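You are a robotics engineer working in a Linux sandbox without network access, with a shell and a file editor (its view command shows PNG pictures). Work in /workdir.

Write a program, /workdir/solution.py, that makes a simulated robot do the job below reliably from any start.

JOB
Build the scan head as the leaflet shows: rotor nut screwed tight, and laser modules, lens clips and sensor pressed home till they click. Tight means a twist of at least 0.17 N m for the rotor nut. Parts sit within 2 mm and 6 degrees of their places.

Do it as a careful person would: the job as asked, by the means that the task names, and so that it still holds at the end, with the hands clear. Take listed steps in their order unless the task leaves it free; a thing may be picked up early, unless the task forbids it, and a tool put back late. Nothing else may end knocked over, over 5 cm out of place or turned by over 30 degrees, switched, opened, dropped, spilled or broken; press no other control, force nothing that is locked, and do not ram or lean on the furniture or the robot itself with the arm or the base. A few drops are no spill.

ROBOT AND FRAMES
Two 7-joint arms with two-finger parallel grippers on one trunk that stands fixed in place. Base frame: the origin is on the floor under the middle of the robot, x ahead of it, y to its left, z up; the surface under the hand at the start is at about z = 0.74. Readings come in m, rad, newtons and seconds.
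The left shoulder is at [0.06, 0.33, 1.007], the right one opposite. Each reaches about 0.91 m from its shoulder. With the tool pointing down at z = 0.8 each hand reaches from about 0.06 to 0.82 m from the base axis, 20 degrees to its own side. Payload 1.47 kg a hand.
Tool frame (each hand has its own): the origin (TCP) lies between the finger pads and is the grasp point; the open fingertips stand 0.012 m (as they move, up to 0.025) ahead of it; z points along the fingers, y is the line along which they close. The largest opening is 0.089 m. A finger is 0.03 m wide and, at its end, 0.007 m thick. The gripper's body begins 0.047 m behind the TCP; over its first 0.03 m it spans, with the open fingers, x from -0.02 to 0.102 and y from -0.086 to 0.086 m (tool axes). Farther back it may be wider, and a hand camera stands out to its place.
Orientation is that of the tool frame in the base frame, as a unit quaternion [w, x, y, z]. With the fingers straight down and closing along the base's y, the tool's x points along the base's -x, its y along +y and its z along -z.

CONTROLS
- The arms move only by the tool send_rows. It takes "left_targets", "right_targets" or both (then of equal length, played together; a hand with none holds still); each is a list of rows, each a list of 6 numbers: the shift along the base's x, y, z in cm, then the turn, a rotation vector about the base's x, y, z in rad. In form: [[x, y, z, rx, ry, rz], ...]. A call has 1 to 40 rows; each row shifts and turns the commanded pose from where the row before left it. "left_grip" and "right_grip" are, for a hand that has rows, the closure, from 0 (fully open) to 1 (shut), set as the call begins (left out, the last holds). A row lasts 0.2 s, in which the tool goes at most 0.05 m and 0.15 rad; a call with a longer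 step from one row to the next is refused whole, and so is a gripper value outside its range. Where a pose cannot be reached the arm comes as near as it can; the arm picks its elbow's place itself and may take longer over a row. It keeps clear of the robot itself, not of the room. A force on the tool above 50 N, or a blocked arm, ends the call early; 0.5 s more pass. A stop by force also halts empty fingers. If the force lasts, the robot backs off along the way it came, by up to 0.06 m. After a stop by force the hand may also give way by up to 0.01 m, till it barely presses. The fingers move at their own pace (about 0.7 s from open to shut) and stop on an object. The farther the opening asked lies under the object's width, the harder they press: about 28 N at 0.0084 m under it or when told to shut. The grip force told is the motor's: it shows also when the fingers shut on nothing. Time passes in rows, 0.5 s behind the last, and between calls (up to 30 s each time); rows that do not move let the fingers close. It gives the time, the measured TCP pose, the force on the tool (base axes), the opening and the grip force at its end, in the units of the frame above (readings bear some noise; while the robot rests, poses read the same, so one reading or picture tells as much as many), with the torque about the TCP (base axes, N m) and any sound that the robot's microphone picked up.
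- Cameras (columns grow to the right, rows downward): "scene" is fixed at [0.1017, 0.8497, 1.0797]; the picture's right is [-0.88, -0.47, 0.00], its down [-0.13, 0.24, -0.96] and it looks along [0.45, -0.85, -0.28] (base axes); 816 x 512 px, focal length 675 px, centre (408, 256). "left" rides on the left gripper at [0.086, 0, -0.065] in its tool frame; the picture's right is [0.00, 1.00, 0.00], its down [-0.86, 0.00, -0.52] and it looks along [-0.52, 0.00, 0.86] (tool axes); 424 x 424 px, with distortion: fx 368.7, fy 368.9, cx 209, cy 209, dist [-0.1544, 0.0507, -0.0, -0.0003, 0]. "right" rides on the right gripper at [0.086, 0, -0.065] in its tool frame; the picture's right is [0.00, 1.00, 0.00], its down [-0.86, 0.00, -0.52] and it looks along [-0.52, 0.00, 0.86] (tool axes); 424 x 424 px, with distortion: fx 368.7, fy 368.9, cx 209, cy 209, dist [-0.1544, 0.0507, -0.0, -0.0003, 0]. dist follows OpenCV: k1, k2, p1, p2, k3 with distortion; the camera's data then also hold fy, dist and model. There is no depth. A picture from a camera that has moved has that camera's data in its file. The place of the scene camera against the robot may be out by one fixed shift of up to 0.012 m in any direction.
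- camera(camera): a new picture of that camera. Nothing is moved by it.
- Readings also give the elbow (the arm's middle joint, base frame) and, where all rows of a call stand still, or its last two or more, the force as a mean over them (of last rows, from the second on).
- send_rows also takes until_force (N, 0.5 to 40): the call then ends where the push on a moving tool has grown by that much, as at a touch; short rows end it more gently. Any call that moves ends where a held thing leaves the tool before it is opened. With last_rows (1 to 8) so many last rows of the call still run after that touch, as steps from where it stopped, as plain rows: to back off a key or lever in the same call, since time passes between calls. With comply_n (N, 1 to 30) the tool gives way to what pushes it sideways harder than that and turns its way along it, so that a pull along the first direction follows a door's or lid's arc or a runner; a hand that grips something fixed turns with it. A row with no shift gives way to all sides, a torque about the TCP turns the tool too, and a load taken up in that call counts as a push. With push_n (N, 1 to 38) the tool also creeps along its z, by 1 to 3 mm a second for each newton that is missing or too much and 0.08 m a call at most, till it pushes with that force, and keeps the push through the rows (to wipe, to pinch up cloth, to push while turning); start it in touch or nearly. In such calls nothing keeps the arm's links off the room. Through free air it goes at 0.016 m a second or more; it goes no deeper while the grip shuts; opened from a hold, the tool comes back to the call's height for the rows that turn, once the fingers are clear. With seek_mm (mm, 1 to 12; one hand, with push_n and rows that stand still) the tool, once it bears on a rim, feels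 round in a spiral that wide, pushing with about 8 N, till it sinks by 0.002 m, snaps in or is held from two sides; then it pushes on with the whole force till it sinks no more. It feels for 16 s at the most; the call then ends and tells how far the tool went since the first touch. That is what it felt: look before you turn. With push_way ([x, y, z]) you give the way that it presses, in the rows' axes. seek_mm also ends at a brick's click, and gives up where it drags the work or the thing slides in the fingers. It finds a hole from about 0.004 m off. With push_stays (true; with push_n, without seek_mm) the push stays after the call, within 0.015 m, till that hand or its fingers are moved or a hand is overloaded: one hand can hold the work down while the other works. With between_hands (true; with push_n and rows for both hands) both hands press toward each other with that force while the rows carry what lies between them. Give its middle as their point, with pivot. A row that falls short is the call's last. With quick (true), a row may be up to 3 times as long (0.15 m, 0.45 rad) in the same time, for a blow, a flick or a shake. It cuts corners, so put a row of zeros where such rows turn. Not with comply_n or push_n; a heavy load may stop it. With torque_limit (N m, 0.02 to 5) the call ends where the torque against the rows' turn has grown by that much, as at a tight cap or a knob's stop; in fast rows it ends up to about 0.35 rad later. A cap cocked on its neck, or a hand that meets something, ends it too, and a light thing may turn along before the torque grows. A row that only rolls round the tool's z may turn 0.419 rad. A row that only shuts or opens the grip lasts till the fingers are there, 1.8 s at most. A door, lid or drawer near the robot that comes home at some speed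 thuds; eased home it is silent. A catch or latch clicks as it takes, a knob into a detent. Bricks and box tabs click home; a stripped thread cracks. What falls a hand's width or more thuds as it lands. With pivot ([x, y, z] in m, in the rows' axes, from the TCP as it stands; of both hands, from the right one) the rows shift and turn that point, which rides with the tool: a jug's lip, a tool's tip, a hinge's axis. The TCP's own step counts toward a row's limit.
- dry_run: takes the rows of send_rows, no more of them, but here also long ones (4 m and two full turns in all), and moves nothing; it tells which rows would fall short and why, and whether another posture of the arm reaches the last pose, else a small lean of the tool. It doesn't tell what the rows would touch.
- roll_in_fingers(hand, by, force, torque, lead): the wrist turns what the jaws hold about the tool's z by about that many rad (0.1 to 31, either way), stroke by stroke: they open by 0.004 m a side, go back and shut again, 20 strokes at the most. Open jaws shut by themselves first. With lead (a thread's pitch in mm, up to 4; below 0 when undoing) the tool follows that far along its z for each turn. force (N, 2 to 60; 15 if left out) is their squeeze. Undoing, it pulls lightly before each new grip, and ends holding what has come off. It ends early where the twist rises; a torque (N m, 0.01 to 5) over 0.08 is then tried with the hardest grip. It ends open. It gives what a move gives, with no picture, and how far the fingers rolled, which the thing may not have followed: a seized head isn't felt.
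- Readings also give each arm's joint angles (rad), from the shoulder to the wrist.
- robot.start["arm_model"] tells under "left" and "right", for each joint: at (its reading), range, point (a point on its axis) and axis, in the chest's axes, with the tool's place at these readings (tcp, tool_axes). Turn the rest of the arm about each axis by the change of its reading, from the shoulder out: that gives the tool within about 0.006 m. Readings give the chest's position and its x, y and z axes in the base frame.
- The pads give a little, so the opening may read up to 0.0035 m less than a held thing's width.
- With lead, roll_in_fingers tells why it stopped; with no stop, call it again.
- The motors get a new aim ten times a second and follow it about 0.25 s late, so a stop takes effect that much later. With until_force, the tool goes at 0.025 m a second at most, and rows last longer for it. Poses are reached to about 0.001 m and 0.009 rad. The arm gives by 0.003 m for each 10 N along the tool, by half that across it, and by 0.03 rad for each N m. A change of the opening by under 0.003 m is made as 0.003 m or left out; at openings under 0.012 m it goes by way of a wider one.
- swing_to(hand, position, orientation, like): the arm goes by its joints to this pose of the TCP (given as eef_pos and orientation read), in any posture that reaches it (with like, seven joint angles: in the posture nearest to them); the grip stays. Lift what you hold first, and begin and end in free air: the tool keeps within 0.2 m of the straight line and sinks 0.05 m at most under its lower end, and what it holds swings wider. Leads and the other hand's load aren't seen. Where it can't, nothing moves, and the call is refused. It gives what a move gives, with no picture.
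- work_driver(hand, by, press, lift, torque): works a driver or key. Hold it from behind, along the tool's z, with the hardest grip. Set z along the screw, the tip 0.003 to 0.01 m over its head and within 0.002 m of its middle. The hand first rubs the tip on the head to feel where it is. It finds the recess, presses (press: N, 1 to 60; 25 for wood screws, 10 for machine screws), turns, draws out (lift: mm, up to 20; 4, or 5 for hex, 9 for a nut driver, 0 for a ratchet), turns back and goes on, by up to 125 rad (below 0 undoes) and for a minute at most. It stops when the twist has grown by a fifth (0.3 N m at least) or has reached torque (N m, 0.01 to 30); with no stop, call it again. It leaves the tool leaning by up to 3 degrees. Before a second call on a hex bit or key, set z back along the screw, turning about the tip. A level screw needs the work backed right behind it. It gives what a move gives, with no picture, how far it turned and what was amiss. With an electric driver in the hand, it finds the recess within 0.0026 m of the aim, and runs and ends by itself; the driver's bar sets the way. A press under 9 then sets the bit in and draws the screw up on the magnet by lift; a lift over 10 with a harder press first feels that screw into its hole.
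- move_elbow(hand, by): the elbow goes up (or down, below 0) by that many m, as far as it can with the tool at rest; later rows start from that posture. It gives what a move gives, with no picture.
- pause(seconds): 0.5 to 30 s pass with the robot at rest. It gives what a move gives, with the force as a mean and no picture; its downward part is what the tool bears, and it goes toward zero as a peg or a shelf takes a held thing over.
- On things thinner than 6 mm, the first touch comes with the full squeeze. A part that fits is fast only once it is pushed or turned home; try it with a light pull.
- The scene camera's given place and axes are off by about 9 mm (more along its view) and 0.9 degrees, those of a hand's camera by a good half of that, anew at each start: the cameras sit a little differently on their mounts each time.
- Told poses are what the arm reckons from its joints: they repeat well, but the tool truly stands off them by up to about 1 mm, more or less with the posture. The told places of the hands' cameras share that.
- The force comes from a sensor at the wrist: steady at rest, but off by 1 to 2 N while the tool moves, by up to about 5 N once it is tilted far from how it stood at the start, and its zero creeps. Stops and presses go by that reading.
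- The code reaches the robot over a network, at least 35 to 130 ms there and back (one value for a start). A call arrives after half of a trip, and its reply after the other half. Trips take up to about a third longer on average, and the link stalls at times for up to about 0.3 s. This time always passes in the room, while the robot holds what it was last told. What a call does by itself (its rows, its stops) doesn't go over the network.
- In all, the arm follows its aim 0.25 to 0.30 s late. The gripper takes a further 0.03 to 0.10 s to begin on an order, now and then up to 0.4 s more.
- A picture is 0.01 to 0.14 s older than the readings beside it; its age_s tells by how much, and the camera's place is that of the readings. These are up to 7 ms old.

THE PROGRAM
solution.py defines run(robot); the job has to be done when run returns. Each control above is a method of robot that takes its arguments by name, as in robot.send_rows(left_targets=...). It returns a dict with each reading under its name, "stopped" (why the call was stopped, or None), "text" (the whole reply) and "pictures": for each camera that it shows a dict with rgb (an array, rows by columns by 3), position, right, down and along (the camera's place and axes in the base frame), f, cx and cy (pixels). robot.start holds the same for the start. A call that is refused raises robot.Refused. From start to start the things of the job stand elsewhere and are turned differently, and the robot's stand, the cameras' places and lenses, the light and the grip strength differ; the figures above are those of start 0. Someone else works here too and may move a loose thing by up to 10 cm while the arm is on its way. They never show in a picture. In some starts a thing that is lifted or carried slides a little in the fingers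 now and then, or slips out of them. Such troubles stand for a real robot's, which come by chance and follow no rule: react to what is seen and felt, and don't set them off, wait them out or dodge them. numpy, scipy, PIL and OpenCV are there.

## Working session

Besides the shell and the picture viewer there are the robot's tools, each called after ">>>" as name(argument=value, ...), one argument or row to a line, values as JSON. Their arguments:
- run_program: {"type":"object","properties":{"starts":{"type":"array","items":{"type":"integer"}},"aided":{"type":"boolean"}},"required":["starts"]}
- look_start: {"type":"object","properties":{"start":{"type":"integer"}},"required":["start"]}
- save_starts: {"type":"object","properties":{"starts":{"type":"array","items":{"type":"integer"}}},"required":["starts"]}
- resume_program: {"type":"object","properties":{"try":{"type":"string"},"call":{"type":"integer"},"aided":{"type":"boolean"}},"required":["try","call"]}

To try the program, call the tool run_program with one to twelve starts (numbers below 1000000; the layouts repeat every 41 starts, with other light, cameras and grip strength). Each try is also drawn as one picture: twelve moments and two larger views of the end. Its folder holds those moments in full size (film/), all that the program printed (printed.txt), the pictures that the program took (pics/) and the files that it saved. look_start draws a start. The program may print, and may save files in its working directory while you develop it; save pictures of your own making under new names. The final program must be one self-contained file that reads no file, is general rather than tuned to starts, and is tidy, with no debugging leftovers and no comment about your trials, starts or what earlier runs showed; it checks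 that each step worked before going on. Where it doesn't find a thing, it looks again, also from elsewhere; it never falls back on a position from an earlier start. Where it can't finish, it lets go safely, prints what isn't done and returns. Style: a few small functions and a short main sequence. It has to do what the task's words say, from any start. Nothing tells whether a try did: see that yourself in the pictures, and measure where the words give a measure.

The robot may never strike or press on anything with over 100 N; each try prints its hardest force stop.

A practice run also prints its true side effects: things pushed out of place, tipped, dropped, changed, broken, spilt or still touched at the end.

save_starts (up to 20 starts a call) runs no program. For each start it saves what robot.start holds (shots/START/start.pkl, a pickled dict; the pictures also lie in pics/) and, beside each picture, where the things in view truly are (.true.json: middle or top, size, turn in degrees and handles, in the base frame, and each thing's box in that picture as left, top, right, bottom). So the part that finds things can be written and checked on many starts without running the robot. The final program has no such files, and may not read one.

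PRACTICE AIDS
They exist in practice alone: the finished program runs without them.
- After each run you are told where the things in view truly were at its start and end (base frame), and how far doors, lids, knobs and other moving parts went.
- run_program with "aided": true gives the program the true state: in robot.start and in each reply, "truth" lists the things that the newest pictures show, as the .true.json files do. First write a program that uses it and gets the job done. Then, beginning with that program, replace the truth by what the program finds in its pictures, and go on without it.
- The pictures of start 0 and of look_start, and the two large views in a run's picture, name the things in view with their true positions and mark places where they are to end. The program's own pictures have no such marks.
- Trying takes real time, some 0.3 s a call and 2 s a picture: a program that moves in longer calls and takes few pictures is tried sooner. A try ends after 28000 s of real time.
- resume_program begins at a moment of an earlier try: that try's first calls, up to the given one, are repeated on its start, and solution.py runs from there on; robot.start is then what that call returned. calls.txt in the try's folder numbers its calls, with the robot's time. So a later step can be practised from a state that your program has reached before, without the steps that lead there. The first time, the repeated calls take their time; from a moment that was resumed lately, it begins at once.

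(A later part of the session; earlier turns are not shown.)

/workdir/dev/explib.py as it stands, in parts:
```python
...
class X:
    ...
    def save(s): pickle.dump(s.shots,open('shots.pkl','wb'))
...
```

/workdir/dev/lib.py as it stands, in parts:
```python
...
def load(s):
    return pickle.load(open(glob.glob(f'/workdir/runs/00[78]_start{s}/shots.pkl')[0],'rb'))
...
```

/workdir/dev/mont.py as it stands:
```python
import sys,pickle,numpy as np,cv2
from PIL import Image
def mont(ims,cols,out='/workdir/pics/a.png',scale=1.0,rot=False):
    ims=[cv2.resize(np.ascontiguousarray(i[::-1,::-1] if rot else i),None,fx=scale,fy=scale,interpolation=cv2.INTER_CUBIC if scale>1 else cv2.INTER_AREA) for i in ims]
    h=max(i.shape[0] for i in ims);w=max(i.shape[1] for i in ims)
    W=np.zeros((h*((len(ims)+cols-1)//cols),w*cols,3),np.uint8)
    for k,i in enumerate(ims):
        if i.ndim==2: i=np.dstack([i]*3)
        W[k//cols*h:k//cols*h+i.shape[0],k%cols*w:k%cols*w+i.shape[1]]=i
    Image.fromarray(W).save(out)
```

>>> run_program(
  starts=[40,90,91,92,93,94,95,96],
  aided=false,
)

```text
start 40: the program ran to its end; ended at 1712 s after 813 calls; force stops 0; side effects: none; picture: runs/034_start40/film.png
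truly, at the start (base frame, m): collimator lens middle [0.585, 0.232, 0.756], turned 94.0 degrees; beam mirror middle [0.649, 0.058, 0.757], turned 118.0 degrees; collimator lens middle [0.653, 0.333, 0.756], turned -38.0 degrees; beam mirror middle [0.632, 0.377, 0.757], turned 164.0 degrees; collimator lens middle [0.363, 0.057, 0.756], turned 69.0 degrees; beam mirror middle [0.373, 0.253, 0.757], turned 171.0 degrees; collimator lens middle [0.345, 0.204, 0.756], turned 13.0 degrees; beam mirror middle [0.52, 0.3, 0.757], turned 89.0 degrees; polygon mirror middle [0.319, -0.126, 0.746], turned -37.0 degrees; clamp ring middle [0.719, -0.233, 0.744], turned 161.0 degrees; long scan lens middle [0.446, -0.226, 0.753], turned -112.0 degrees; laser module middle [0.333, 0.349, 0.75], turned -5.0 degrees; laser module middle [0.64, 0.244, 0.75], turned 37.0 degrees; laser module middle [0.451, 0.27, 0.75], turned -40.0 degrees; laser module middle [0.44, 0.332, 0.75], turned -15.0 degrees; rotor nut middle [0.556, -0.253, 0.748], turned 10.0 degrees
truly, at the end (base frame, m): collimator lens middle [0.49, 0.166, 0.77], turned -90.0 degrees; beam mirror middle [0.544, 0.065, 0.771], turned -45.0 degrees; collimator lens middle [0.489, 0.015, 0.77], turned 90.0 degrees; beam mirror middle [0.544, 0.015, 0.771], turned -45.0 degrees; collimator lens middle [0.489, 0.065, 0.77], turned -90.0 degrees; beam mirror middle [0.544, 0.165, 0.771], turned -45.0 degrees; collimator lens middle [0.49, 0.115, 0.77], turned -90.0 degrees; beam mirror middle [0.544, 0.115, 0.771], turned -46.0 degrees; polygon mirror middle [0.561, -0.075, 0.774], turned -90.0 degrees; clamp ring middle [0.561, -0.075, 0.784], turned -84.0 degrees; long scan lens middle [0.477, -0.069, 0.767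], turned 90.0 degrees; laser module middle [0.431, 0.066, 0.769], turned -90.0 degrees; laser module middle [0.431, 0.116, 0.769], turned -91.0 degrees; laser module middle [0.431, 0.166, 0.769], turned -90.0 degrees; laser module middle [0.431, 0.016, 0.769], turned -90.0 degrees; rotor nut middle [0.561, -0.075, 0.796], turned 114.0 degrees

start 90: the program ran to its end; ended at 1644 s after 801 calls; force stops 0; side effects: none; picture: runs/034_start90/film.png
truly, at the start (base frame, m): collimator lens middle [0.343, 0.178, 0.756], turned 48.0 degrees; beam mirror middle [0.6, 0.214, 0.757], turned 49.0 degrees; collimator lens middle [0.472, 0.249, 0.756], turned 73.0 degrees; beam mirror middle [0.739, 0.238, 0.757], turned 42.0 degrees; collimator lens middle [0.639, 0.33, 0.756], turned -36.0 degrees; beam mirror middle [0.357, 0.099, 0.757], turned -56.0 degrees; collimator lens middle [0.413, 0.192, 0.756], turned 90.0 degrees; beam mirror middle [0.48, 0.329, 0.757], turned -175.0 degrees; polygon mirror middle [0.52, -0.255, 0.746], turned -90.0 degrees; clamp ring middle [0.587, -0.259, 0.744], turned 155.0 degrees; long scan lens middle [0.383, -0.263, 0.753], turned 5.0 degrees; laser module middle [0.464, 0.196, 0.75], turned -180.0 degrees; laser module middle [0.385, 0.285, 0.75], turned -85.0 degrees; laser module middle [0.667, 0.19, 0.75], turned -54.0 degrees; laser module middle [0.651, 0.111, 0.75], turned 141.0 degrees; rotor nut middle [0.639, -0.075, 0.748], turned -125.0 degrees
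truly, at the end (base frame, m): collimator lens middle [0.489, 0.065, 0.77], turned -90.0 degrees; beam mirror middle [0.544, 0.065, 0.771], turned -45.0 degrees; collimator lens middle [0.489, 0.015, 0.77], turned -90.0 degrees; beam mirror middle [0.544, -0.035, 0.771], turned -45.0 degrees; collimator lens middle [0.489, -0.035, 0.77], turned 90.0 degrees; beam mirror middle [0.544, 0.115, 0.771], turned -45.0 degrees; collimator lens middle [0.489, 0.115, 0.77], turned -90.0 degrees; beam mirror middle [0.544, 0.015, 0.771], turned -45.0 degrees; polygon mirror middle [0.561, -0.125, 0.774], turned 179.0 degrees; clamp ring middle [0.561, -0.126, 0.784], turned -105.0 degrees; long scan lens middle [0.477, -0.12, 0.767], turned -90.0 degrees; laser module middle [0.431, 0.115, 0.769], turned -90.0 degrees; laser module middle [0.431, 0.015, 0.769], turned -90.0 degrees; laser module middle [0.431, 0.065, 0.769], turned -90.0 degrees; laser module middle [0.431, -0.035, 0.769], turned -90.0 degrees; rotor nut middle [0.561, -0.125, 0.796], turned -32.0 degrees

start 91: the program ran to its end; ended at 1397 s after 690 calls; force stops 0; side effects: none; picture: runs/034_start91/film.png
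truly, at the start (base frame, m): collimator lens middle [0.737, 0.098, 0.756], turned -169.0 degrees; beam mirror middle [0.618, 0.212, 0.757], turned 177.0 degrees; collimator lens middle [0.663, 0.133, 0.756], turned -127.0 degrees; beam mirror middle [0.543, 0.24, 0.757], turned 103.0 degrees; collimator lens middle [0.74, 0.163, 0.756], turned -119.0 degrees; beam mirror middle [0.387, 0.282, 0.757], turned -49.0 degrees; collimator lens middle [0.518, 0.194, 0.756], turned -36.0 degrees; beam mirror middle [0.441, 0.266, 0.757], turned 12.0 degrees; polygon mirror middle [0.608, -0.317, 0.746], turned -87.0 degrees; clamp ring middle [0.73, -0.379, 0.744], turned 50.0 degrees; long scan lens middle [0.491, -0.324, 0.753], turned -20.0 degrees; laser module middle [0.476, 0.133, 0.75], turned 121.0 degrees; laser module middle [0.726, -0.004, 0.75], turned -160.0 degrees; laser module middle [0.665, 0.282, 0.75], turned -114.0 degrees; laser module middle [0.379, 0.22, 0.75], turned -63.0 degrees; rotor nut middle [0.742, -0.262, 0.748], turned -115.0 degrees
truly, at the end (base frame, m): collimator lens middle [0.539, 0.015, 0.77], turned -91.0 degrees; beam mirror middle [0.595, 0.064, 0.771], turned -45.0 degrees; collimator lens middle [0.54, 0.065, 0.77], turned 90.0 degrees; beam mirror middle [0.594, 0.014, 0.771], turned -45.0 degrees; collimator lens middle [0.539, -0.086, 0.77], turned -91.0 degrees; beam mirror middle [0.594, -0.086, 0.771], turned -45.0 degrees; collimator lens middle [0.539, -0.035, 0.77], turned 89.0 degrees; beam mirror middle [0.594, -0.036, 0.771], turned -45.0 degrees; polygon mirror middle [0.61, -0.176, 0.774], turned -179.0 degrees; clamp ring middle [0.61, -0.176, 0.784], turned 172.0 degrees; long scan lens middle [0.526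, -0.171, 0.767], turned 89.0 degrees; laser module middle [0.481, 0.015, 0.769], turned -91.0 degrees; laser module middle [0.481, 0.065, 0.769], turned -91.0 degrees; laser module middle [0.48, -0.085, 0.769], turned -91.0 degrees; laser module middle [0.481, -0.035, 0.769], turned -91.0 degrees; rotor nut middle [0.61, -0.176, 0.796], turned -17.0 degrees

start 92: the program ran to its end; ended at 1998 s after 916 calls; force stops 0; side effects: none; picture: runs/034_start92/film.png
truly, at the start (base frame, m): collimator lens middle [0.412, -0.003, 0.756], turned -22.0 degrees; beam mirror middle [0.698, 0.058, 0.757], turned 51.0 degrees; collimator lens middle [0.73, 0.216, 0.756], turned -149.0 degrees; beam mirror middle [0.416, 0.211, 0.757], turned 54.0 degrees; collimator lens middle [0.548, 0.185, 0.756], turned 82.0 degrees; beam mirror middle [0.659, 0.271, 0.757], turned 146.0 degrees; collimator lens middle [0.386, 0.127, 0.756], turned 163.0 degrees; beam mirror middle [0.69, 0.187, 0.757], turned -68.0 degrees; polygon mirror middle [0.743, -0.262, 0.746], turned -75.0 degrees; clamp ring middle [0.388, -0.061, 0.744], turned 25.0 degrees; long scan lens middle [0.466, -0.242, 0.753], turned -162.0 degrees; laser module middle [0.478, 0.253, 0.75], turned -72.0 degrees; laser module middle [0.619, 0.213, 0.75], turned 37.0 degrees; laser module middle [0.559, 0.278, 0.75], turned 73.0 degrees; laser module middle [0.787, 0.282, 0.75], turned 33.0 degrees; rotor nut middle [0.691, -0.15, 0.748], turned 149.0 degrees
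truly, at the end (base frame, m): collimator lens middle [0.54, 0.015, 0.77], turned -90.0 degrees; beam mirror middle [0.595, 0.065, 0.771], turned -45.0 degrees; collimator lens middle [0.54, -0.035, 0.77], turned 90.0 degrees; beam mirror middle [0.595, 0.015, 0.771], turned -45.0 degrees; collimator lens middle [0.54, 0.115, 0.77], turned -90.0 degrees; beam mirror middle [0.594, -0.035, 0.771], turned -45.0 degrees; collimator lens middle [0.54, 0.065, 0.77], turned -90.0 degrees; beam mirror middle [0.594, 0.115, 0.771], turned -45.0 degrees; polygon mirror middle [0.612, -0.125, 0.774], turned -135.0 degrees; clamp ring middle [0.612, -0.125, 0.784], turned 139.0 degrees; long scan lens middle [0.528, -0.12, 0.767], turned 90.0 degrees; laser module middle [0.482, 0.015, 0.769], turned -90.0 degrees; laser module middle [0.481, 0.116, 0.769], turned -90.0 degrees; laser module middle [0.481, 0.065, 0.769], turned -91.0 degrees; laser module middle [0.482, -0.035, 0.769], turned -90.0 degrees; rotor nut middle [0.612, -0.125, 0.796], turned -110.0 degrees

start 93: the program ran to its end; ended at 1441 s after 729 calls; force stops 0; side effects: none; picture: runs/034_start93/film.png
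truly, at the start (base frame, m): collimator lens middle [0.426, 0.097, 0.756], turned -151.0 degrees; beam mirror middle [0.434, 0.248, 0.757], turned -64.0 degrees; collimator lens middle [0.619, 0.139, 0.756], turned -140.0 degrees; beam mirror middle [0.346, 0.078, 0.757], turned -178.0 degrees; collimator lens middle [0.667, -0.031, 0.756], turned 65.0 degrees; beam mirror middle [0.576, 0.213, 0.757], turned 90.0 degrees; collimator lens middle [0.575, 0.075, 0.756], turned 66.0 degrees; beam mirror middle [0.433, 0.174, 0.757], turned 61.0 degrees; polygon mirror middle [0.67, -0.217, 0.746], turned -55.0 degrees; clamp ring middle [0.72, -0.359, 0.744], turned 77.0 degrees; long scan lens middle [0.373, -0.431, 0.753], turned 23.0 degrees; laser module middle [0.371, 0.133, 0.75], turned 112.0 degrees; laser module middle [0.528, 0.134, 0.75], turned -169.0 degrees; laser module middle [0.517, 0.213, 0.75], turned -136.0 degrees; laser module middle [0.372, 0.22, 0.75], turned -24.0 degrees; rotor nut middle [0.673, -0.358, 0.748], turned 34.0 degrees
truly, at the end (base frame, m): collimator lens middle [0.489, -0.085, 0.77], turned 90.0 degrees; beam mirror middle [0.544, -0.135, 0.771], turned -45.0 degrees; collimator lens middle [0.489, -0.135, 0.77], turned 90.0 degrees; beam mirror middle [0.544, 0.015, 0.771], turned -45.0 degrees; collimator lens middle [0.489, -0.035, 0.77], turned -90.0 degrees; beam mirror middle [0.545, -0.085, 0.771], turned -45.0 degrees; collimator lens middle [0.49, 0.015, 0.77], turned -90.0 degrees; beam mirror middle [0.544, -0.035, 0.771], turned -45.0 degrees; polygon mirror middle [0.562, -0.225, 0.774], turned -135.0 degrees; clamp ring middle [0.561, -0.225, 0.784], turned 178.0 degrees; long scan lens middle [0.477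, -0.22, 0.767], turned -90.0 degrees; laser module middle [0.431, -0.035, 0.769], turned -91.0 degrees; laser module middle [0.431, 0.015, 0.769], turned -90.0 degrees; laser module middle [0.431, -0.085, 0.769], turned -90.0 degrees; laser module middle [0.431, -0.135, 0.769], turned -90.0 degrees; rotor nut middle [0.561, -0.225, 0.796], turned 142.0 degrees

start 94: the program ran to its end; ended at 3639 s after 1628 calls; force stops 0; side effects: scan long lens on the floor; picture: runs/034_start94/film.png
truly, at the start (base frame, m): collimator lens middle [0.473, 0.256, 0.756], turned 59.0 degrees; beam mirror middle [0.34, 0.002, 0.757], turned -18.0 degrees; collimator lens middle [0.487, 0.183, 0.756], turned -7.0 degrees; beam mirror middle [0.688, 0.013, 0.757], turned 46.0 degrees; collimator lens middle [0.61, 0.225, 0.756], turned -49.0 degrees; beam mirror middle [0.54, 0.221, 0.757], turned -36.0 degrees; collimator lens middle [0.646, 0.144, 0.756], turned -43.0 degrees; beam mirror middle [0.655, 0.334, 0.757], turned -77.0 degrees; polygon mirror middle [0.605, -0.247, 0.746], turned -20.0 degrees; clamp ring middle [0.678, -0.066, 0.744], turned -170.0 degrees; long scan lens middle [0.342, -0.092, 0.753], turned -58.0 degrees; laser module middle [0.679, 0.219, 0.75], turned 165.0 degrees; laser module middle [0.403, 0.232, 0.75], turned -150.0 degrees; laser module middle [0.413, 0.321, 0.75], turned -65.0 degrees; laser module middle [0.518, 0.307, 0.75], turned 85.0 degrees; rotor nut middle [0.596, -0.356, 0.748], turned -60.0 degrees
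truly, at the end (base frame, m): collimator lens middle [0.489, -0.035, 0.77], turned -90.0 degrees; beam mirror middle [0.545, 0.015, 0.771], turned -45.0 degrees; collimator lens middle [0.49, 0.115, 0.77], turned -90.0 degrees; beam mirror middle [0.545, 0.114, 0.771], turned -45.0 degrees; collimator lens middle [0.49, 0.015, 0.77], turned 90.0 degrees; beam mirror middle [0.545, 0.064, 0.771], turned -45.0 degrees; collimator lens middle [0.49, 0.065, 0.77], turned 89.0 degrees; beam mirror middle [0.544, -0.036, 0.771], turned -45.0 degrees; polygon mirror middle [0.562, -0.126, 0.774], turned -135.0 degrees; clamp ring middle [0.561, -0.126, 0.784], turned -62.0 degrees; long scan lens middle [0.257, -0.219, 0.013], turned 160.0 degrees; laser module middle [0.431, 0.065, 0.769], turned -90.0 degrees; laser module middle [0.432, 0.115, 0.769], turned -90.0 degrees; laser module middle [0.431, -0.035, 0.769], turned -90.0 degrees; laser module middle [0.431, 0.015, 0.769], turned -90.0 degrees; rotor nut middle [0.561, -0.126, 0.796], turned 36.0 degrees
Stopped: a long scan lens was not found. Not put in: long scan lens, lens clip, lens clip, sensor

start 95: the program ran to its end; ended at 1738 s after 829 calls; force stops 0; side effects: none; picture: runs/034_start95/film.png
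truly, at the start (base frame, m): collimator lens middle [0.711, 0.188, 0.756], turned -87.0 degrees; beam mirror middle [0.61, 0.242, 0.757], turned 5.0 degrees; collimator lens middle [0.568, 0.262, 0.756], turned -101.0 degrees; beam mirror middle [0.411, 0.322, 0.757], turned 124.0 degrees; collimator lens middle [0.4, 0.175, 0.756], turned 116.0 degrees; beam mirror middle [0.475, 0.355, 0.757], turned -111.0 degrees; collimator lens middle [0.698, 0.074, 0.756], turned -62.0 degrees; beam mirror middle [0.407, 0.368, 0.757], turned 144.0 degrees; polygon mirror middle [0.411, -0.38, 0.746], turned -3.0 degrees; clamp ring middle [0.466, -0.266, 0.744], turned -108.0 degrees; long scan lens middle [0.733, -0.22, 0.753], turned 22.0 degrees; laser module middle [0.584, 0.372, 0.75], turned -148.0 degrees; laser module middle [0.714, 0.314, 0.75], turned 143.0 degrees; laser module middle [0.518, 0.255, 0.75], turned -67.0 degrees; laser module middle [0.651, 0.35, 0.75], turned -99.0 degrees; rotor nut middle [0.472, -0.202, 0.748], turned 35.0 degrees
truly, at the end (base frame, m): collimator lens middle [0.54, 0.115, 0.77], turned 90.0 degrees; beam mirror middle [0.595, 0.165, 0.771], turned -45.0 degrees; collimator lens middle [0.54, 0.015, 0.77], turned 89.0 degrees; beam mirror middle [0.595, 0.115, 0.771], turned -45.0 degrees; collimator lens middle [0.54, 0.165, 0.77], turned -91.0 degrees; beam mirror middle [0.595, 0.065, 0.771], turned -45.0 degrees; collimator lens middle [0.54, 0.065, 0.77], turned 90.0 degrees; beam mirror middle [0.594, 0.015, 0.771], turned -45.0 degrees; polygon mirror middle [0.612, -0.075, 0.774], turned -135.0 degrees; clamp ring middle [0.612, -0.075, 0.784], turned 10.0 degrees; long scan lens middle [0.528, -0.07, 0.767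], turned -90.0 degrees; laser module middle [0.481, 0.015, 0.769], turned -90.0 degrees; laser module middle [0.481, 0.065, 0.769], turned -90.0 degrees; laser module middle [0.482, 0.165, 0.769], turned -90.0 degrees; laser module middle [0.482, 0.115, 0.77], turned -90.0 degrees; rotor nut middle [0.612, -0.075, 0.796], turned 142.0 degrees

start 96: the program ran to its end; ended at 1546 s after 755 calls; force stops 0; side effects: none; picture: runs/034_start96/film.png
truly, at the start (base frame, m): collimator lens middle [0.716, 0.126, 0.756], turned 160.0 degrees; beam mirror middle [0.795, 0.179, 0.757], turned 42.0 degrees; collimator lens middle [0.444, -0.032, 0.756], turned 132.0 degrees; beam mirror middle [0.65, 0.151, 0.757], turned -71.0 degrees; collimator lens middle [0.515, 0.236, 0.756], turned -24.0 degrees; beam mirror middle [0.545, 0.316, 0.757], turned 78.0 degrees; collimator lens middle [0.472, 0.126, 0.756], turned -155.0 degrees; beam mirror middle [0.6, 0.133, 0.757], turned -66.0 degrees; polygon mirror middle [0.696, -0.35, 0.746], turned 131.0 degrees; clamp ring middle [0.601, -0.291, 0.744], turned 132.0 degrees; long scan lens middle [0.751, -0.098, 0.753], turned -83.0 degrees; laser module middle [0.536, 0.177, 0.75], turned -126.0 degrees; laser module middle [0.604, 0.244, 0.75], turned -104.0 degrees; laser module middle [0.668, 0.265, 0.75], turned 57.0 degrees; laser module middle [0.739, 0.204, 0.75], turned 114.0 degrees; rotor nut middle [0.747, -0.27, 0.748], turned -159.0 degrees
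truly, at the end (base frame, m): collimator lens middle [0.59, 0.065, 0.77], turned 90.0 degrees; beam mirror middle [0.645, -0.035, 0.771], turned -45.0 degrees; collimator lens middle [0.59, -0.035, 0.77], turned -91.0 degrees; beam mirror middle [0.645, 0.015, 0.771], turned -45.0 degrees; collimator lens middle [0.59, -0.085, 0.77], turned -90.0 degrees; beam mirror middle [0.645, -0.086, 0.771], turned -45.0 degrees; collimator lens middle [0.59, 0.015, 0.77], turned 90.0 degrees; beam mirror middle [0.645, 0.065, 0.771], turned -45.0 degrees; polygon mirror middle [0.662, -0.175, 0.774], turned 0.0 degrees; clamp ring middle [0.662, -0.175, 0.784], turned -113.0 degrees; long scan lens middle [0.578, -0.17, 0.767], turned 90.0 degrees; laser module middle [0.532, 0.065, 0.769], turned -90.0 degrees; laser module middle [0.532, -0.035, 0.769], turned -90.0 degrees; laser module middle [0.531, -0.085, 0.769], turned -90.0 degrees; laser module middle [0.531, 0.015, 0.769], turned -90.0 degrees; rotor nut middle [0.662, -0.175, 0.796], turned -72.0 degrees
```

```bash
cd /workdir/runs/034_start94; ls; ls pics | wc -l; ls film; cat printed.txt; sed -n 640,800p calls.txt | awk '{printf "%s %s %s; ", $1,$2,$4}' | cut -c1-5000; ls pics | sed -n '1,6p'
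```

```text
calls.txt
film
film.png
pics
printed.txt
solution.py
910
00_0s.png
01_83s.png
02_176s.png
03_347s.png
04_666s.png
05_915s.png
06_1185s.png
07_1637s.png
08_2240s.png
09_2758s.png
10_3220s.png
11_3639s.png
Stopped: a long scan lens was not found. Not put in: long scan lens, lens clip, lens clip, sensor
640 1321.8 swing_to; 641 1321.9 camera; 642 1323.0 send_rows; 643 1325.8 swing_to; 644 1328.7 swing_to; 645 1331.4 swing_to; 646 1334.1 swing_to; 647 1334.3 camera; 648 1336.8 swing_to; 649 1336.9 camera; 650 1339.8 swing_to; 651 1340.0 camera; 652 1352.5 swing_to; 653 1354.4 swing_to; 654 1356.0 swing_to; 655 1357.5 swing_to; 656 1362.4 send_rows; 657 1362.5 camera; 658 1366.9 swing_to; 659 1367.0 camera; 660 1368.3 send_rows; 661 1371.5 swing_to; 662 1374.5 swing_to; 663 1377.1 swing_to; 664 1379.9 swing_to; 665 1380.0 camera; 666 1382.7 swing_to; 667 1384.5 swing_to; 668 1387.0 swing_to; 669 1388.6 swing_to; 670 1393.8 send_rows; 671 1394.0 camera; 672 1396.5 swing_to; 673 1396.6 camera; 674 1408.6 send_rows; 675 1410.7 swing_to; 676 1412.9 swing_to; 677 1415.3 swing_to; 678 1417.0 swing_to; 679 1417.1 camera; 680 1421.2 swing_to; 681 1421.3 camera; 682 1423.6 swing_to; 683 1423.8 camera; 684 1426.8 swing_to; 685 1426.9 camera; 686 1430.0 swing_to; 687 1430.1 camera; 688 1442.2 swing_to; 689 1444.0 swing_to; 690 1445.8 swing_to; 691 1445.9 camera; 692 1448.8 swing_to; 693 1448.9 camera; 694 1450.4 swing_to; 695 1450.5 camera; 696 1453.4 swing_to; 697 1453.5 camera; 698 1456.7 swing_to; 699 1456.9 camera; 700 1471.8 swing_to; 701 1474.2 swing_to; 702 1475.9 swing_to; 703 1476.0 camera; 704 1480.7 swing_to; 705 1480.8 camera; 706 1482.3 swing_to; 707 1482.5 camera; 708 1485.4 swing_to; 709 1485.5 camera; 710 1488.6 swing_to; 711 1488.8 camera; 712 1500.2 swing_to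; 713 1500.3 camera; 714 1503.0 swing_to; 715 1505.4 swing_to; 716 1508.3 swing_to; 717 1511.2 swing_to; 718 1511.3 camera; 719 1514.3 swing_to; 720 1517.1 swing_to; 721 1519.1 swing_to; 722 1521.1 swing_to; 723 1521.2 camera; 724 1523.7 swing_to; 725 1523.8 camera; 726 1525.6 swing_to; 727 1528.0 swing_to; 728 1530.9 swing_to; 729 1532.9 swing_to; 730 1533.0 camera; 731 1543.8 swing_to; 732 1544.0 camera; 733 1547.6 swing_to; 734 1547.7 camera; 735 1550.9 swing_to; 736 1554.0 swing_to; 737 1554.1 camera; 738 1555.7 swing_to; 739 1555.8 camera; 740 1559.0 swing_to; 741 1559.1 camera; 742 1570.1 swing_to; 743 1570.2 camera; 744 1572.5 swing_to; 745 1572.7 camera; 746 1575.9 swing_to; 747 1579.0 swing_to; 748 1579.1 camera; 749 1580.8 swing_to; 750 1580.9 camera; 751 1584.2 swing_to; 752 1584.3 camera; 753 1596.3 send_rows; 754 1600.2 swing_to; 755 1601.7 swing_to; 756 1604.0 swing_to; 757 1604.1 camera; 758 1610.1 swing_to; 759 1612.4 swing_to; 760 1612.5 camera; 761 1615.6 swing_to; 762 1618.6 swing_to; 763 1618.8 camera; 764 1620.5 swing_to; 765 1620.6 camera; 766 1623.6 swing_to; 767 1623.7 camera; 768 1637.1 swing_to; 769 1639.5 swing_to; 770 1641.3 swing_to; 771 1646.2 send_rows; 772 1646.3 camera; 773 1650.3 send_rows; 774 1652.8 swing_to; 775 1655.5 swing_to; 776 1655.6 camera; 777 1660.7 swing_to; 778 1662.4 swing_to; 779 1664.8 swing_to; 780 1664.9 camera; 781 1668.8 swing_to; 782 1668.9 camera; 783 1673.6 swing_to; 784 1676.1 swing_to; 785 1678.8 swing_to; 786 1681.3 send_rows; 787 1681.4 camera; 788 1685.0 swing_to; 789 1686.6 swing_to; 790 1686.7 camera; 791 1691.4 swing_to; 792 1693.8 swing_to; 793 1697.4 swing_to; 794 1700.3 swing_to; 795 1703.0 send_rows; 796 1703.2 camera; 797 1704.5 send_rows; 798 1707.3 swing_to; 799 1710.0 swing_to; 800 1712.8 swing_to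; 
000_left.json
000_left.png
000_right.json
000_right.png
000_scene.json
000_scene.png
```

View /workdir/runs/034_start94/film.png

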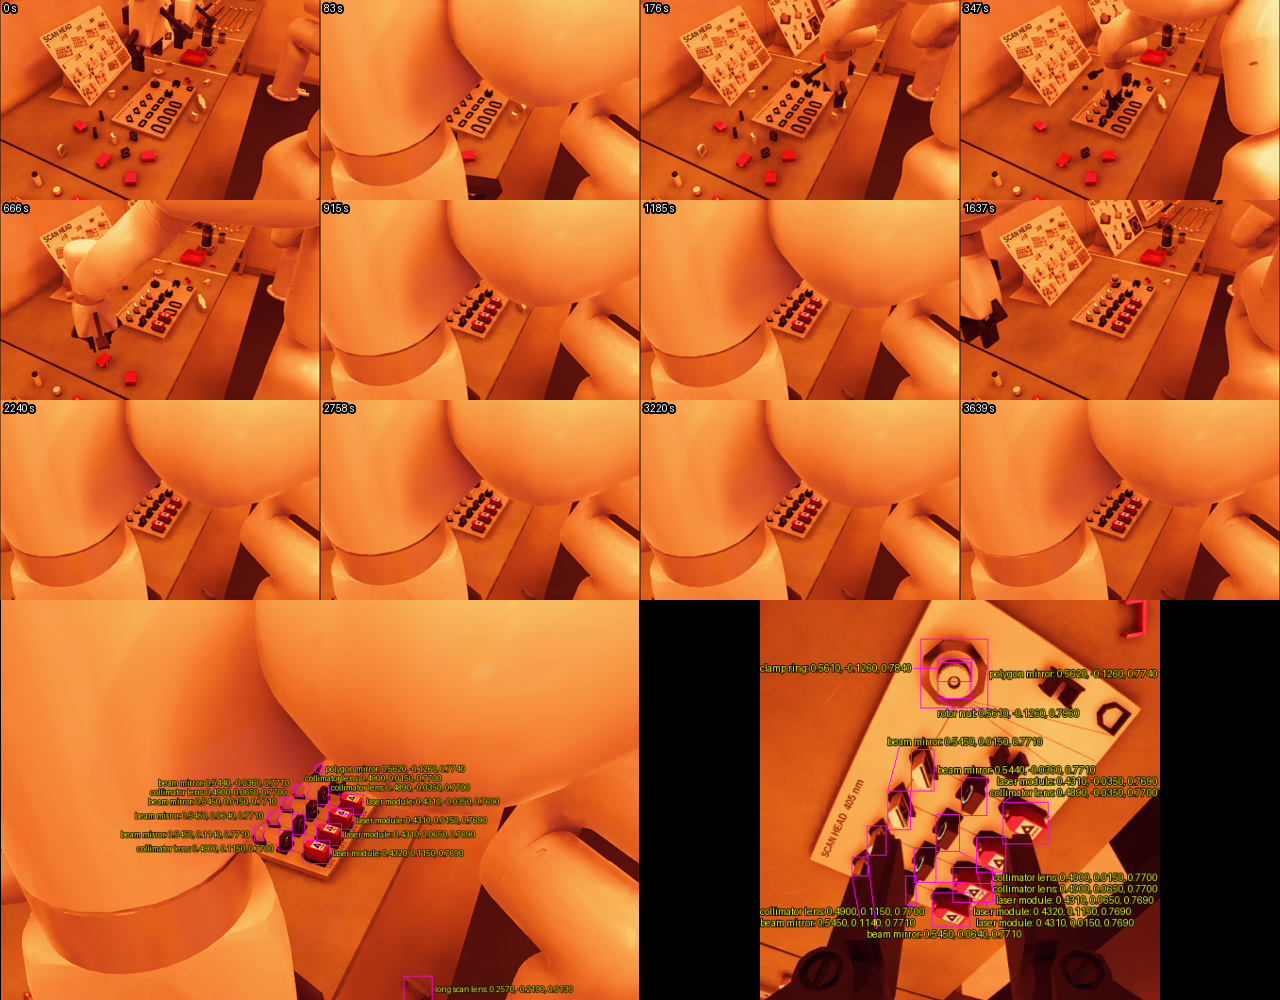

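View /workdir/runs/034_start40/film.png

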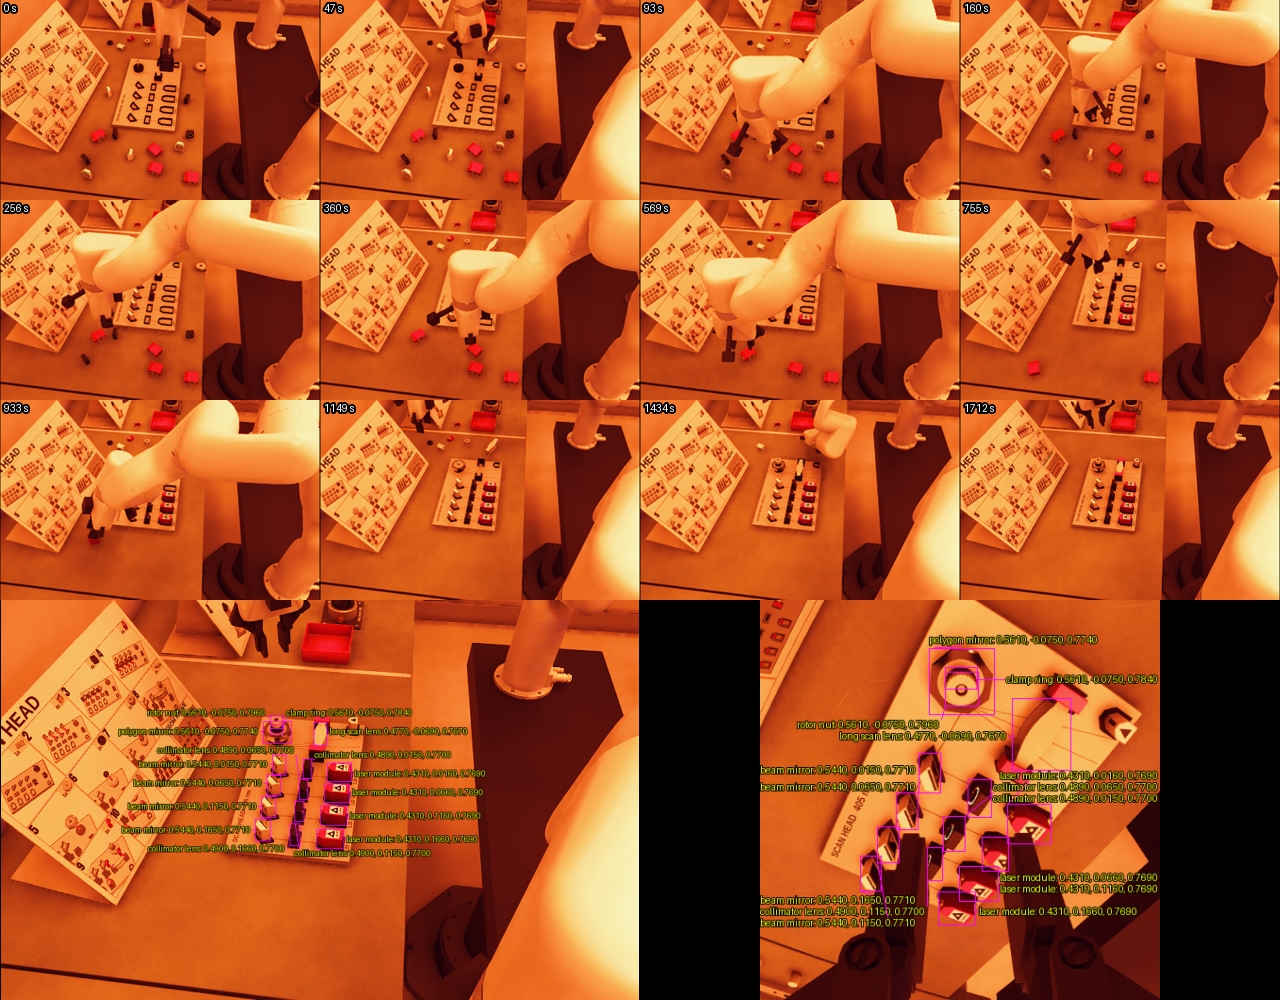

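```bash
cd /workdir/runs/034_start94; grep -n roll calls.txt; awk '$1>=575 && $1<=640 {printf "%s %s %s; ", $1,$2,$4}' calls.txt; echo; ls pics | grep png | awk -F_ '{print $1}' | tr '\n' ' ' | cut -c1-900; echo; cat pics/$(ls pics | grep json | sed -n 200p); sed -n 600p calls.txt; cd /workdir/dev; grep -n "def exposure" -A14 src/*.py; grep -n "def covers" -A8 src/*.py; grep -n "def mont" -A16 lib.py
```

```text
558:558 1064.1 s roll_in_fingers
559:559 1123.8 s roll_in_fingers
560:560 1148.0 s roll_in_fingers
575 1172.8 send_rows; 576 1173.7 send_rows; 577 1174.9 send_rows; 578 1176.0 send_rows; 579 1179.0 swing_to; 580 1179.2 camera; 581 1182.0 swing_to; 582 1184.6 swing_to; 583 1186.4 swing_to; 584 1188.9 swing_to; 585 1189.1 camera; 586 1191.6 swing_to; 587 1191.7 camera; 588 1195.7 swing_to; 589 1195.8 camera; 590 1210.4 swing_to; 591 1211.8 swing_to; 592 1211.9 camera; 593 1215.0 swing_to; 594 1215.1 camera; 595 1216.5 swing_to; 596 1216.6 camera; 597 1219.6 swing_to; 598 1222.5 swing_to; 599 1224.1 swing_to; 600 1225.8 swing_to; 601 1227.3 swing_to; 602 1227.5 camera; 603 1229.3 swing_to; 604 1231.0 swing_to; 605 1232.9 swing_to; 606 1234.8 swing_to; 607 1234.9 camera; 608 1236.7 swing_to; 609 1236.8 camera; 610 1247.4 swing_to; 611 1247.5 camera; 612 1251.0 swing_to; 613 1251.1 camera; 614 1254.0 swing_to; 615 1256.8 swing_to; 616 1258.7 swing_to; 617 1261.2 swing_to; 618 1261.4 camera; 619 1264.0 swing_to; 620 1264.1 camera; 621 1266.9 swing_to; 622 1268.7 swing_to; 623 1271.4 swing_to; 624 1273.2 swing_to; 625 1276.9 send_rows; 626 1277.0 camera; 627 1289.6 swing_to; 628 1289.7 camera; 629 1292.7 swing_to; 630 1292.8 camera; 631 1296.1 swing_to; 632 1299.3 swing_to; 633 1299.4 camera; 634 1301.0 swing_to; 635 1301.2 camera; 636 1304.5 swing_to; 637 1304.7 camera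; 638 1317.8 swing_to; 639 1317.9 camera; 640 1321.8 swing_to; 
000 000 000 002 004 009 012 015 017 019 022 024 027 035 039 041 043 046 048 050 053 056 058 060 063 065 073 080 087 095 1002 1005 1010 1012 1017 1019 1021 1023 1025 1027 1029 1033 1035 1037 1039 103 1045 1047 1049 1051 1053 1058 1063 1068 1070 1074 1076 1078 1080 1086 1088 1094 109 1100 1102 1104 1110 1112 1118 111 1120 1122 1128 1130 1136 1138 1140 1145 1147 1154 1156 1158 1164 1166 1168 1170 1173 1175 1177 1179 1181 1184 1186 1188 118 1190 1195 1197 1200 1203 1205 1207 1209 1215 1221 1223 1225 1227 1232 1234 1239 1244 1247 124 1250 1252 1254 1261 1264 1266 1268 1270 1272 1274 1277 1282 1284 1287 1289 1291 1293 1297 1299 129 1304 1310 1316 1322 1327 132 1333 1339 1341 1343 1349 1351 1353 1356 135 1361 1363 1369 1371 1377 1379 1386 1388 1394 1396 1398 1400 1402 1404 1406 1408 1410 1412 1417 1420 1423 1425 1427 1429 1432 1438 143 1444 1446 1450 1453 1458 1460 1465 1470 1472 1474 1476 1478

{"position": [0.3366, 0.2968, 1.0062], "right": [-0.8652, 0.5015, 0.0021], "down": [0.4803, 0.8274, 0.2911], "along": [0.1442, 0.253, -0.9567], "f": 368.7, "cx": 209.0, "cy": 209.0, "fy": 368.9, "dist": [-0.1544, 0.0507, -0.0, -0.0003, 0], "model": "radial", "age_s": 0.037}600 1225.8 s swing_to
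src/g_plan.py:103:def exposure(spots):
src/g_plan.py-104-    """How far spots in the bench's frame lie out toward the bench's edges, where a part that slips may be lost."""
src/g_plan.py-105-    return np.maximum(-0.07 - spots[..., 1], 0) + np.maximum(abs(spots[..., 0]) - 0.27, 0)
src/g_plan.py-106-
src/g_plan.py-107-
src/g_plan.py-108-def spare_poses(kind, ups, frame, relief, seed):
src/g_plan.py-109-    """Poses in which a part could be left on the bench, and the risk of each: it may be near
src/g_plan.py-110-    other things or the bench's edge, or stand on an edge of its own and tip over."""
src/g_plan.py-111-    chance = np.random.default_rng(seed)
src/g_plan.py-112-    spots = chance.uniform((-0.34, -0.155, -0.012), (0.32, 0.2, -0.012), (4000, 1, 3))
src/g_plan.py-113-    rim = np.insert(np.vstack([disc(kind.radius + 0.008, 12), disc(0.012, 5)]), 2, 0, axis=1)
src/g_plan.py-114-    spots = spots[relief.room(apply(frame, spots + rim), 9 * MM) > 0][:300]
src/g_plan.py-115-    poses = np.array([kind.resting(ups[chance.integers(len(ups))], x, y, chance.uniform(0, 360))
src/g_plan.py-116-                      for x, y, _ in apply(frame, spots[:, 0])])
src/g_plan.py-117-    tippy = (moved(poses, kind.body)[..., 2] < BENCH_Z + 0.01 * MM).sum(1) < 3
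src/f_world.py:59:    def covers(self, spot):
src/f_world.py-60-        """Whether a spot is over the bench, rather than past its front edge or among the work beside this."""
src/f_world.py-61-        x, y, _ = apply(inv(self.frame), spot)
src/f_world.py-62-        if x < -0.4:  # the next table
src/f_world.py-63-            return y > -0.28 and x > (-0.445 if -0.05 < y < 0.18 else -0.53)
src/f_world.py-64-        return y > -0.2 and x < 0.5
src/f_world.py-65-
src/f_world.py-66-    def admits(self, part, old=None):
src/f_world.py-67-        """Whether a part can be where it seems to be."""
```

```bash
cd /workdir/runs/034_start94; awk '$1>=560 && $1<=580 {printf "%s %s %s; ", $1,$2,$4}' calls.txt; python - <<'E'
import glob,json,re
from PIL import Image, ImageDraw
fs=sorted([f for f in glob.glob('pics/*.png') if 548<=int(re.findall(r'/(\d+)_',f)[0])<=590], key=lambda f:int(re.findall(r'/(\d+)_',f)[0]))
print(fs)
W=Image.new('RGB',(424*4,424*2))
for i,f in enumerate(fs[:8]):
    j=json.load(open(f[:-4]+'.json')); print(f,j['position'],j['along'],j['right'])
    im=Image.open(f).convert('RGB'); ImageDraw.Draw(im).text((5,5),f,fill=(0,255,255)); W.paste(im,(i%4*424,i//4*424))
W.save('/workdir/pics/a.png')
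E
cat /workdir/dev/src/g_plan.py
```

```text
560 1148.0 roll_in_fingers; 561 1149.5 send_rows; 562 1150.3 send_rows; 563 1152.6 swing_to; 564 1152.7 camera; 565 1156.4 send_rows; 566 1157.3 send_rows; 567 1159.0 swing_to; 568 1160.8 swing_to; 569 1163.2 swing_to; 570 1164.9 swing_to; 571 1167.2 swing_to; 572 1167.3 camera; 573 1170.2 send_rows; 574 1171.3 send_rows; 575 1172.8 send_rows; 576 1173.7 send_rows; 577 1174.9 send_rows; 578 1176.0 send_rows; 579 1179.0 swing_to; 580 1179.2 camera; ['pics/551_left.png', 'pics/561_right.png', 'pics/567_right.png', 'pics/573_right.png', 'pics/577_right.png', 'pics/579_right.png', 'pics/584_right.png']
pics/551_left.png [0.5187, -0.036, 0.8739] [-0.5147, 0.0043, -0.8574] [-0.0046, -1.0, -0.0022]
pics/561_right.png [0.6137, -0.3463, 0.9088] [-0.0384, 0.5115, -0.8585] [-0.9966, -0.0822, -0.0045]
pics/567_right.png [0.5418, -0.1903, 0.8647] [0.3813, -0.3502, -0.8556] [0.6767, 0.7363, 0.0002]
pics/573_right.png [0.6425, -0.0935, 0.8974] [-0.4795, -0.1969, -0.8552] [0.3811, -0.9245, -0.0009]
pics/577_right.png [0.6423, -0.0931, 0.898] [-0.4751, -0.1953, -0.8579] [0.3802, -0.9249, 0.0]
pics/579_right.png [0.7064, -0.1605, 0.9056] [-0.1534, 0.4942, -0.8557] [-0.9552, -0.2959, 0.0004]
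pics/584_right.png [0.5929, -0.0509, 0.8657] [0.5079, -0.0972, -0.8559] [0.1861, 0.9825, -0.0011]


# ---------------------------------------------------------------- choosing holds

@dataclass(eq=False)
class Hold:
    G: np.ndarray  # the tool's pose in the part's frame
    width: float
    cost: float
    fitting: bool = False
    gap: float = 5 * MM  # between an open finger and the part
    play: float = 0      # how much wider the fingers may stay


@cache
def hand_points(width, gap):
    """Points all over the fingers, from shut on this width to open, and over the rest of the hand."""
    def filled(pieces, spacing):
        points = []
        for rings, _ in pieces:
            low, high = rings.min((0, 1)), rings.max((0, 1))
            grid = np.array(list(product(*map(np.linspace, low, high, ((high - low) / spacing + 2).astype(int)))))
            points.append(grid[((grid == low) | (grid == high)).any(1)])
        return np.vstack(points)

    fingers, rest = hand_pieces(width, gap)
    return filled(fingers, 8 * MM), filled(rest, 22 * MM)


SHIFTS = np.mgrid[-18:19, -24:25].reshape(2, -1).T  # mm of the fingertips from the part's middle: aside, ahead


def hold_grid(kind, y, z):
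    """For these tool axes and each of the shifts: the tool's pose, the fingertips' place, and how deep they hold."""
    x, points = np.cross(y, z), kind.outline
    low, high = (points @ y).min(), (points @ y).max()
    tips = kind.middle + y * ((low + high) / 2 - kind.middle @ y) + SHIFTS @ [x, z] * MM
    ahead, aside = (tips @ z)[:, None], (tips @ x)[:, None]
    depths = np.min([np.minimum(ahead - MM - face @ z, 15 * MM - abs(aside - face @ x)).max(1)
                     for face in (points[points @ y < low + 0.6 * MM], points[points @ y > high - 0.6 * MM])], 0)
    tools = np.tile(pose(rotation=np.array([x, y, z]).T), (len(tips), 1, 1))
    tools[:, :3, 3] = tips - z * fingertip(high - low)
    return tools, tips, depths, round(high - low, 4)


def best_hold(kind, y, z, ups, margin, fitting=False):
    """The deepest hold with these tool axes that keeps the fingers so many mm off the bench, for each way up."""
    tools, tips, depths, width = hold_grid(kind, y, z)
    worth = depths - abs(SHIFTS[:, 0]) * 0.2 * MM - SHIFTS[:, 1] * 0.01 * MM
    for up in ups:
        worth[tips @ up - 16 * MM * abs(np.cross(y, z) @ up) < (kind.body @ up).min() + margin * MM] = -1
    best = worth.argmax()
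    return Hold(tools[best].copy(), width, 0.6 - 40 * depths[best], fitting) if worth[best] > 2 * MM else None


@cache
def holds(kind):
    """The ways to take a part: to fit it, to carry it as it rests, and to turn it to another rest."""
    found = []
    for number, line in enumerate(kind.grips):
        for y, quarter, degrees in product((line, -line), range(4), (-25, -12, 0, 12, 25, 45)):
            z = rot(y * np.radians(90 * quarter + degrees)) @ (X if abs(y[2]) > 0.5 else -Z)
            ups = [up for up in kind.rests + kind.falls if up @ z < -0.4 and abs(up @ y) < 0.1]
            if number < kind.fitting and z[2] < -0.999:
                found.append(best_hold(kind, y, z, [Z], kind.bare, True))
            else:
                found += [best_hold(kind, y, z, [up], 2) for up in ups]
            found += [best_hold(kind, y, z, pair, 1.5) for pair in combinations(ups, 2)]
    return list({(hold.G.round(5).tobytes(), hold.fitting): hold for hold in found if hold}.values())


def backed(tool, distance):
    """The tool's pose as far up from this one as it gets between the part's faces."""
    return pose(distance * unit(Z - tool[:3, 1] * tool[2, 1])) @ tool


def moved(poses, points):
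    return points @ poses[:, :3, :3].transpose(0, 2, 1) + poses[:, None, :3, 3]


def hold_costs(arms, options, poses, relief, slant=0.15):
    """For each pose of a part, each arm and each hold: how awkward it is; infinite if it can't be done."""
    costs, tried = np.full((len(poses), len(arms), len(options)), np.inf), []
    for h, hold in enumerate(options):
        tools, (fingers, hand) = poses @ hold.G, hand_points(hold.width, hold.gap)
        which = np.flatnonzero((tools[:, 2, 2] < -0.35) & (abs(tools[:, 2, 1]) < slant))
        which = which[relief.room(moved(tools[which], fingers), 1.5 * MM) > 0.3 * MM]
        which = which[relief.room(moved(tools[which], hand), 9 * MM) > 3 * MM]
        tight = relief.room(moved(tools[which], fingers), 4.5 * MM) < 0
        lean = np.arccos(-tools[which, 2, 2].clip(-1))
        tried += [(p, h, tools[p], cost) for p, cost in zip(which, hold.cost + 0.7 * tight + 0.6 * lean)]
    if tried:
        p, h, tools, cost = map(np.array, zip(*tried))
        for a, arm in enumerate(arms):
            joints, wrists, good = arm.postures(tools)
            stretch = norm(wrists - arm.shoulder, axis=1)
            good &= (relief.room(wrists[:, None], 0.06) > 0.06) & (stretch < 0.633) & (abs(joints[:, 6]) < 2.85)
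            cramped = 8 * np.maximum(0.26 - stretch, 0) + 5 * np.maximum(joints[:, 0] - 1.2, 0)
            costs[p[good], a, h[good]] = (cost + cramped + 4 * np.maximum(stretch - 0.55, 0))[good]
    return costs


def exposure(spots):
    """How far spots in the bench's frame lie out toward the bench's edges, where a part that slips may be lost."""
    return np.maximum(-0.07 - spots[..., 1], 0) + np.maximum(abs(spots[..., 0]) - 0.27, 0)


def spare_poses(kind, ups, frame, relief, seed):
    """Poses in which a part could be left on the bench, and the risk of each: it may be near
    other things or the bench's edge, or stand on an edge of its own and tip over."""
    chance = np.random.default_rng(seed)
    spots = chance.uniform((-0.34, -0.155, -0.012), (0.32, 0.2, -0.012), (4000, 1, 3))
    rim = np.insert(np.vstack([disc(kind.radius + 0.008, 12), disc(0.012, 5)]), 2, 0, axis=1)
    spots = spots[relief.room(apply(frame, spots + rim), 9 * MM) > 0][:300]
    poses = np.array([kind.resting(ups[chance.integers(len(ups))], x, y, chance.uniform(0, 360))
                      for x, y, _ in apply(frame, spots[:, 0])])
    tippy = (moved(poses, kind.body)[..., 2] < BENCH_Z + 0.01 * MM).sum(1) < 3
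    return poses, 0.6 * (relief.room(apply(frame, spots), 0.06) < 0) + 12 * exposure(spots[:, 0]) + 4 * tippy


@dataclass
class Step:
    arm: Arm
    part: Part
    hold: Hold
    goal: np.ndarray  # where the part is to go
    place: int        # which of its places that is; None for a spot on the bench


def next_step(arms, bench, part):
    """The first move of the easiest way to bring a part into a free place; None if there is no way."""
    kind, relief = part.kind, bench.relief(part)
    places = [(i, bench.plate @ kind.seats[i] @ spin(360 * k / kind.folds))
              for i in bench.free(kind) for k in range(kind.folds)]
    numbers, goals = map(list, zip(*places))
    here = hold_costs(arms, holds(kind), part.T[None], relief)[0]
    there = hold_costs(arms, holds(kind), np.array(goals), relief) + [0 if h.fitting else np.inf for h in holds(kind)]
    for seed in range(3):
        if np.isfinite(here + there).any() or np.isinf(here).all():
            break
        spare, risks = spare_poses(kind, [Z] * 3 + kind.rests + kind.falls, bench.frame, relief, seed)
        costs = hold_costs(arms, holds(kind), spare, relief)
        detour = 1.5 + risks + norm(spare[:, :2, 3] - goals[0][:2, 3], axis=1)
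        onward = there.min(0)
        for _ in range(4):
            stop = costs + ((costs + onward).min((1, 2)) + detour)[:, None, None]
            onward = np.minimum(onward, stop.min(0))
        numbers, goals, there = numbers + [None] * len(spare), goals + list(spare), np.vstack([there, stop])
    total = here + there + 3 * norm(np.array(goals)[:, :2, 3] - part.middle[:2], axis=1)[:, None, None]
    g, a, h = np.unravel_index(total.argmin(), total.shape)
    return Step(arms[a], part, holds(kind)[h], goals[g], numbers[g]) if np.isfinite(total.min()) else None


@cache
def odd_holds(kind):
    """Many more holds, shallow and off-centre ones too, for a part that leans or is hemmed in."""
    found = []
    for line, side, degrees in product(kind.grips + [Y] * (kind is LASER), (1, -1), range(0, 360, 15)):
        y, poor = side * line, kind is LASER and line is Y  # its emitter gives a poor hold
        z = rot(y * np.radians(degrees)) @ (X if abs(y[2]) > 0.5 else -Z)
        tools, _, depths, width = hold_grid(kind, y, z)
        for aside, deep in product((-12, -6, 0, 6, 12), (3, 5, 8, 12)):
            which = np.flatnonzero((SHIFTS[:, 0] == aside) & (depths > deep * MM))
            if len(which):
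                found.append(Hold(tools[which[0]].copy(), width, 1.5 - deep / 8 + abs(aside) / 20 + poor, gap=3 * MM))
    return found


def askew(part, hold, turn, tilt):
    """A hold that is turned and tilted, in degrees, off the faces of a resting part, so that the
    fingers square it up as they shut; None if they wouldn't get round it."""
    tool, body = part.T @ hold.G, apply(part.T, part.kind.body)
    R = rot(Z * np.radians(turn)) @ rot(np.cross(tool[:3, 1], Z) * np.radians(tilt))
    tool = pose(part.middle, R) @ pose(-part.middle) @ tool
    play = round(2 * abs(apply(inv(tool), body)[:, 1]).max() - hold.width, 3)
    gap = play / 2 + 3 * MM
    tool = backed(tool, max(BENCH_Z + 2 * MM - apply(tool, hand_points(hold.width, gap)[0])[:, 2].min(), 0))
    tips = apply(tool, np.array([[0, side * hold.width / 2, fingertip(hold.width)] for side in (-1, 1)]))
    if tips[:, 2].max() < body[:, 2].max() - 4 * MM and hold.width + 2 * gap < OPEN:
        return Hold(inv(part.T) @ tool, hold.width, hold.cost + abs(turn) / 15 + abs(tilt) / 8, gap=gap, play=play)


def spare_spot(arm, bench, part, hold, seed):
    """A handy pose on the bench to leave a part in with this hold, flat if that can be; None if there is none."""
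    kind, up, y, relief = part.kind, part.T[2, :3], hold.G[:3, 1], bench.relief(part)
    flat = sorted((face for face in [*kind.rests, *kind.falls, -X, -Y, -Z] if face @ up > 0.7 and abs(face @ y) < 0.1),
                  key=lambda face: -face @ up)
    for face in flat[:1] + [unit(up - y * (up @ y))]:
        spare, risks = spare_poses(kind, [face], bench.frame, relief, seed)
        costs = hold_costs([arm], [hold], spare, relief)[:, 0, 0] + 2 * risks
        costs += 5 * norm(spare[:, :3, 3] - part.middle, axis=1)
        costs += 30 * np.maximum(norm(spare[:, :2, 3] - arm.shoulder[:2], axis=1) - 0.58, 0)
        if np.isfinite(costs.min()):
            return spare[costs.argmin()]


def way_out(arms, bench, part):
    """A move that takes a part to an open spot by whatever hold there is; None if there is none."""
    upright = [hold for hold in holds(part.kind) if not part.perched and (part.T @ hold.G)[2, 2] < -0.35]
    skewed = [askew(part, *how) for how in product(upright, range(-72, 73, 18), range(-24, 25, 12))]
    options = odd_holds(part.kind) + list(filter(None, skewed))
    costs = hold_costs(arms, options, part.T[None], bench.relief(part), 0.7)[0]
    fingertips = np.array([apply(part.T @ h.G, hand_points(h.width, h.gap)[0])[:, 2].min() for h in options])
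    costs += 3 * (fingertips < apply(part.T, part.kind.body)[:, 2].min() + MM)  # it couldn't be set down so
    for a, h in np.transpose(np.unravel_index(costs.argsort(None)[:12], costs.shape)):
        goal = spare_spot(arms[a], bench, part, options[h], h) if np.isfinite(costs[a, h]) else None
        if goal is not None:
            return Step(arms[a], part, options[h], goal, None)
```

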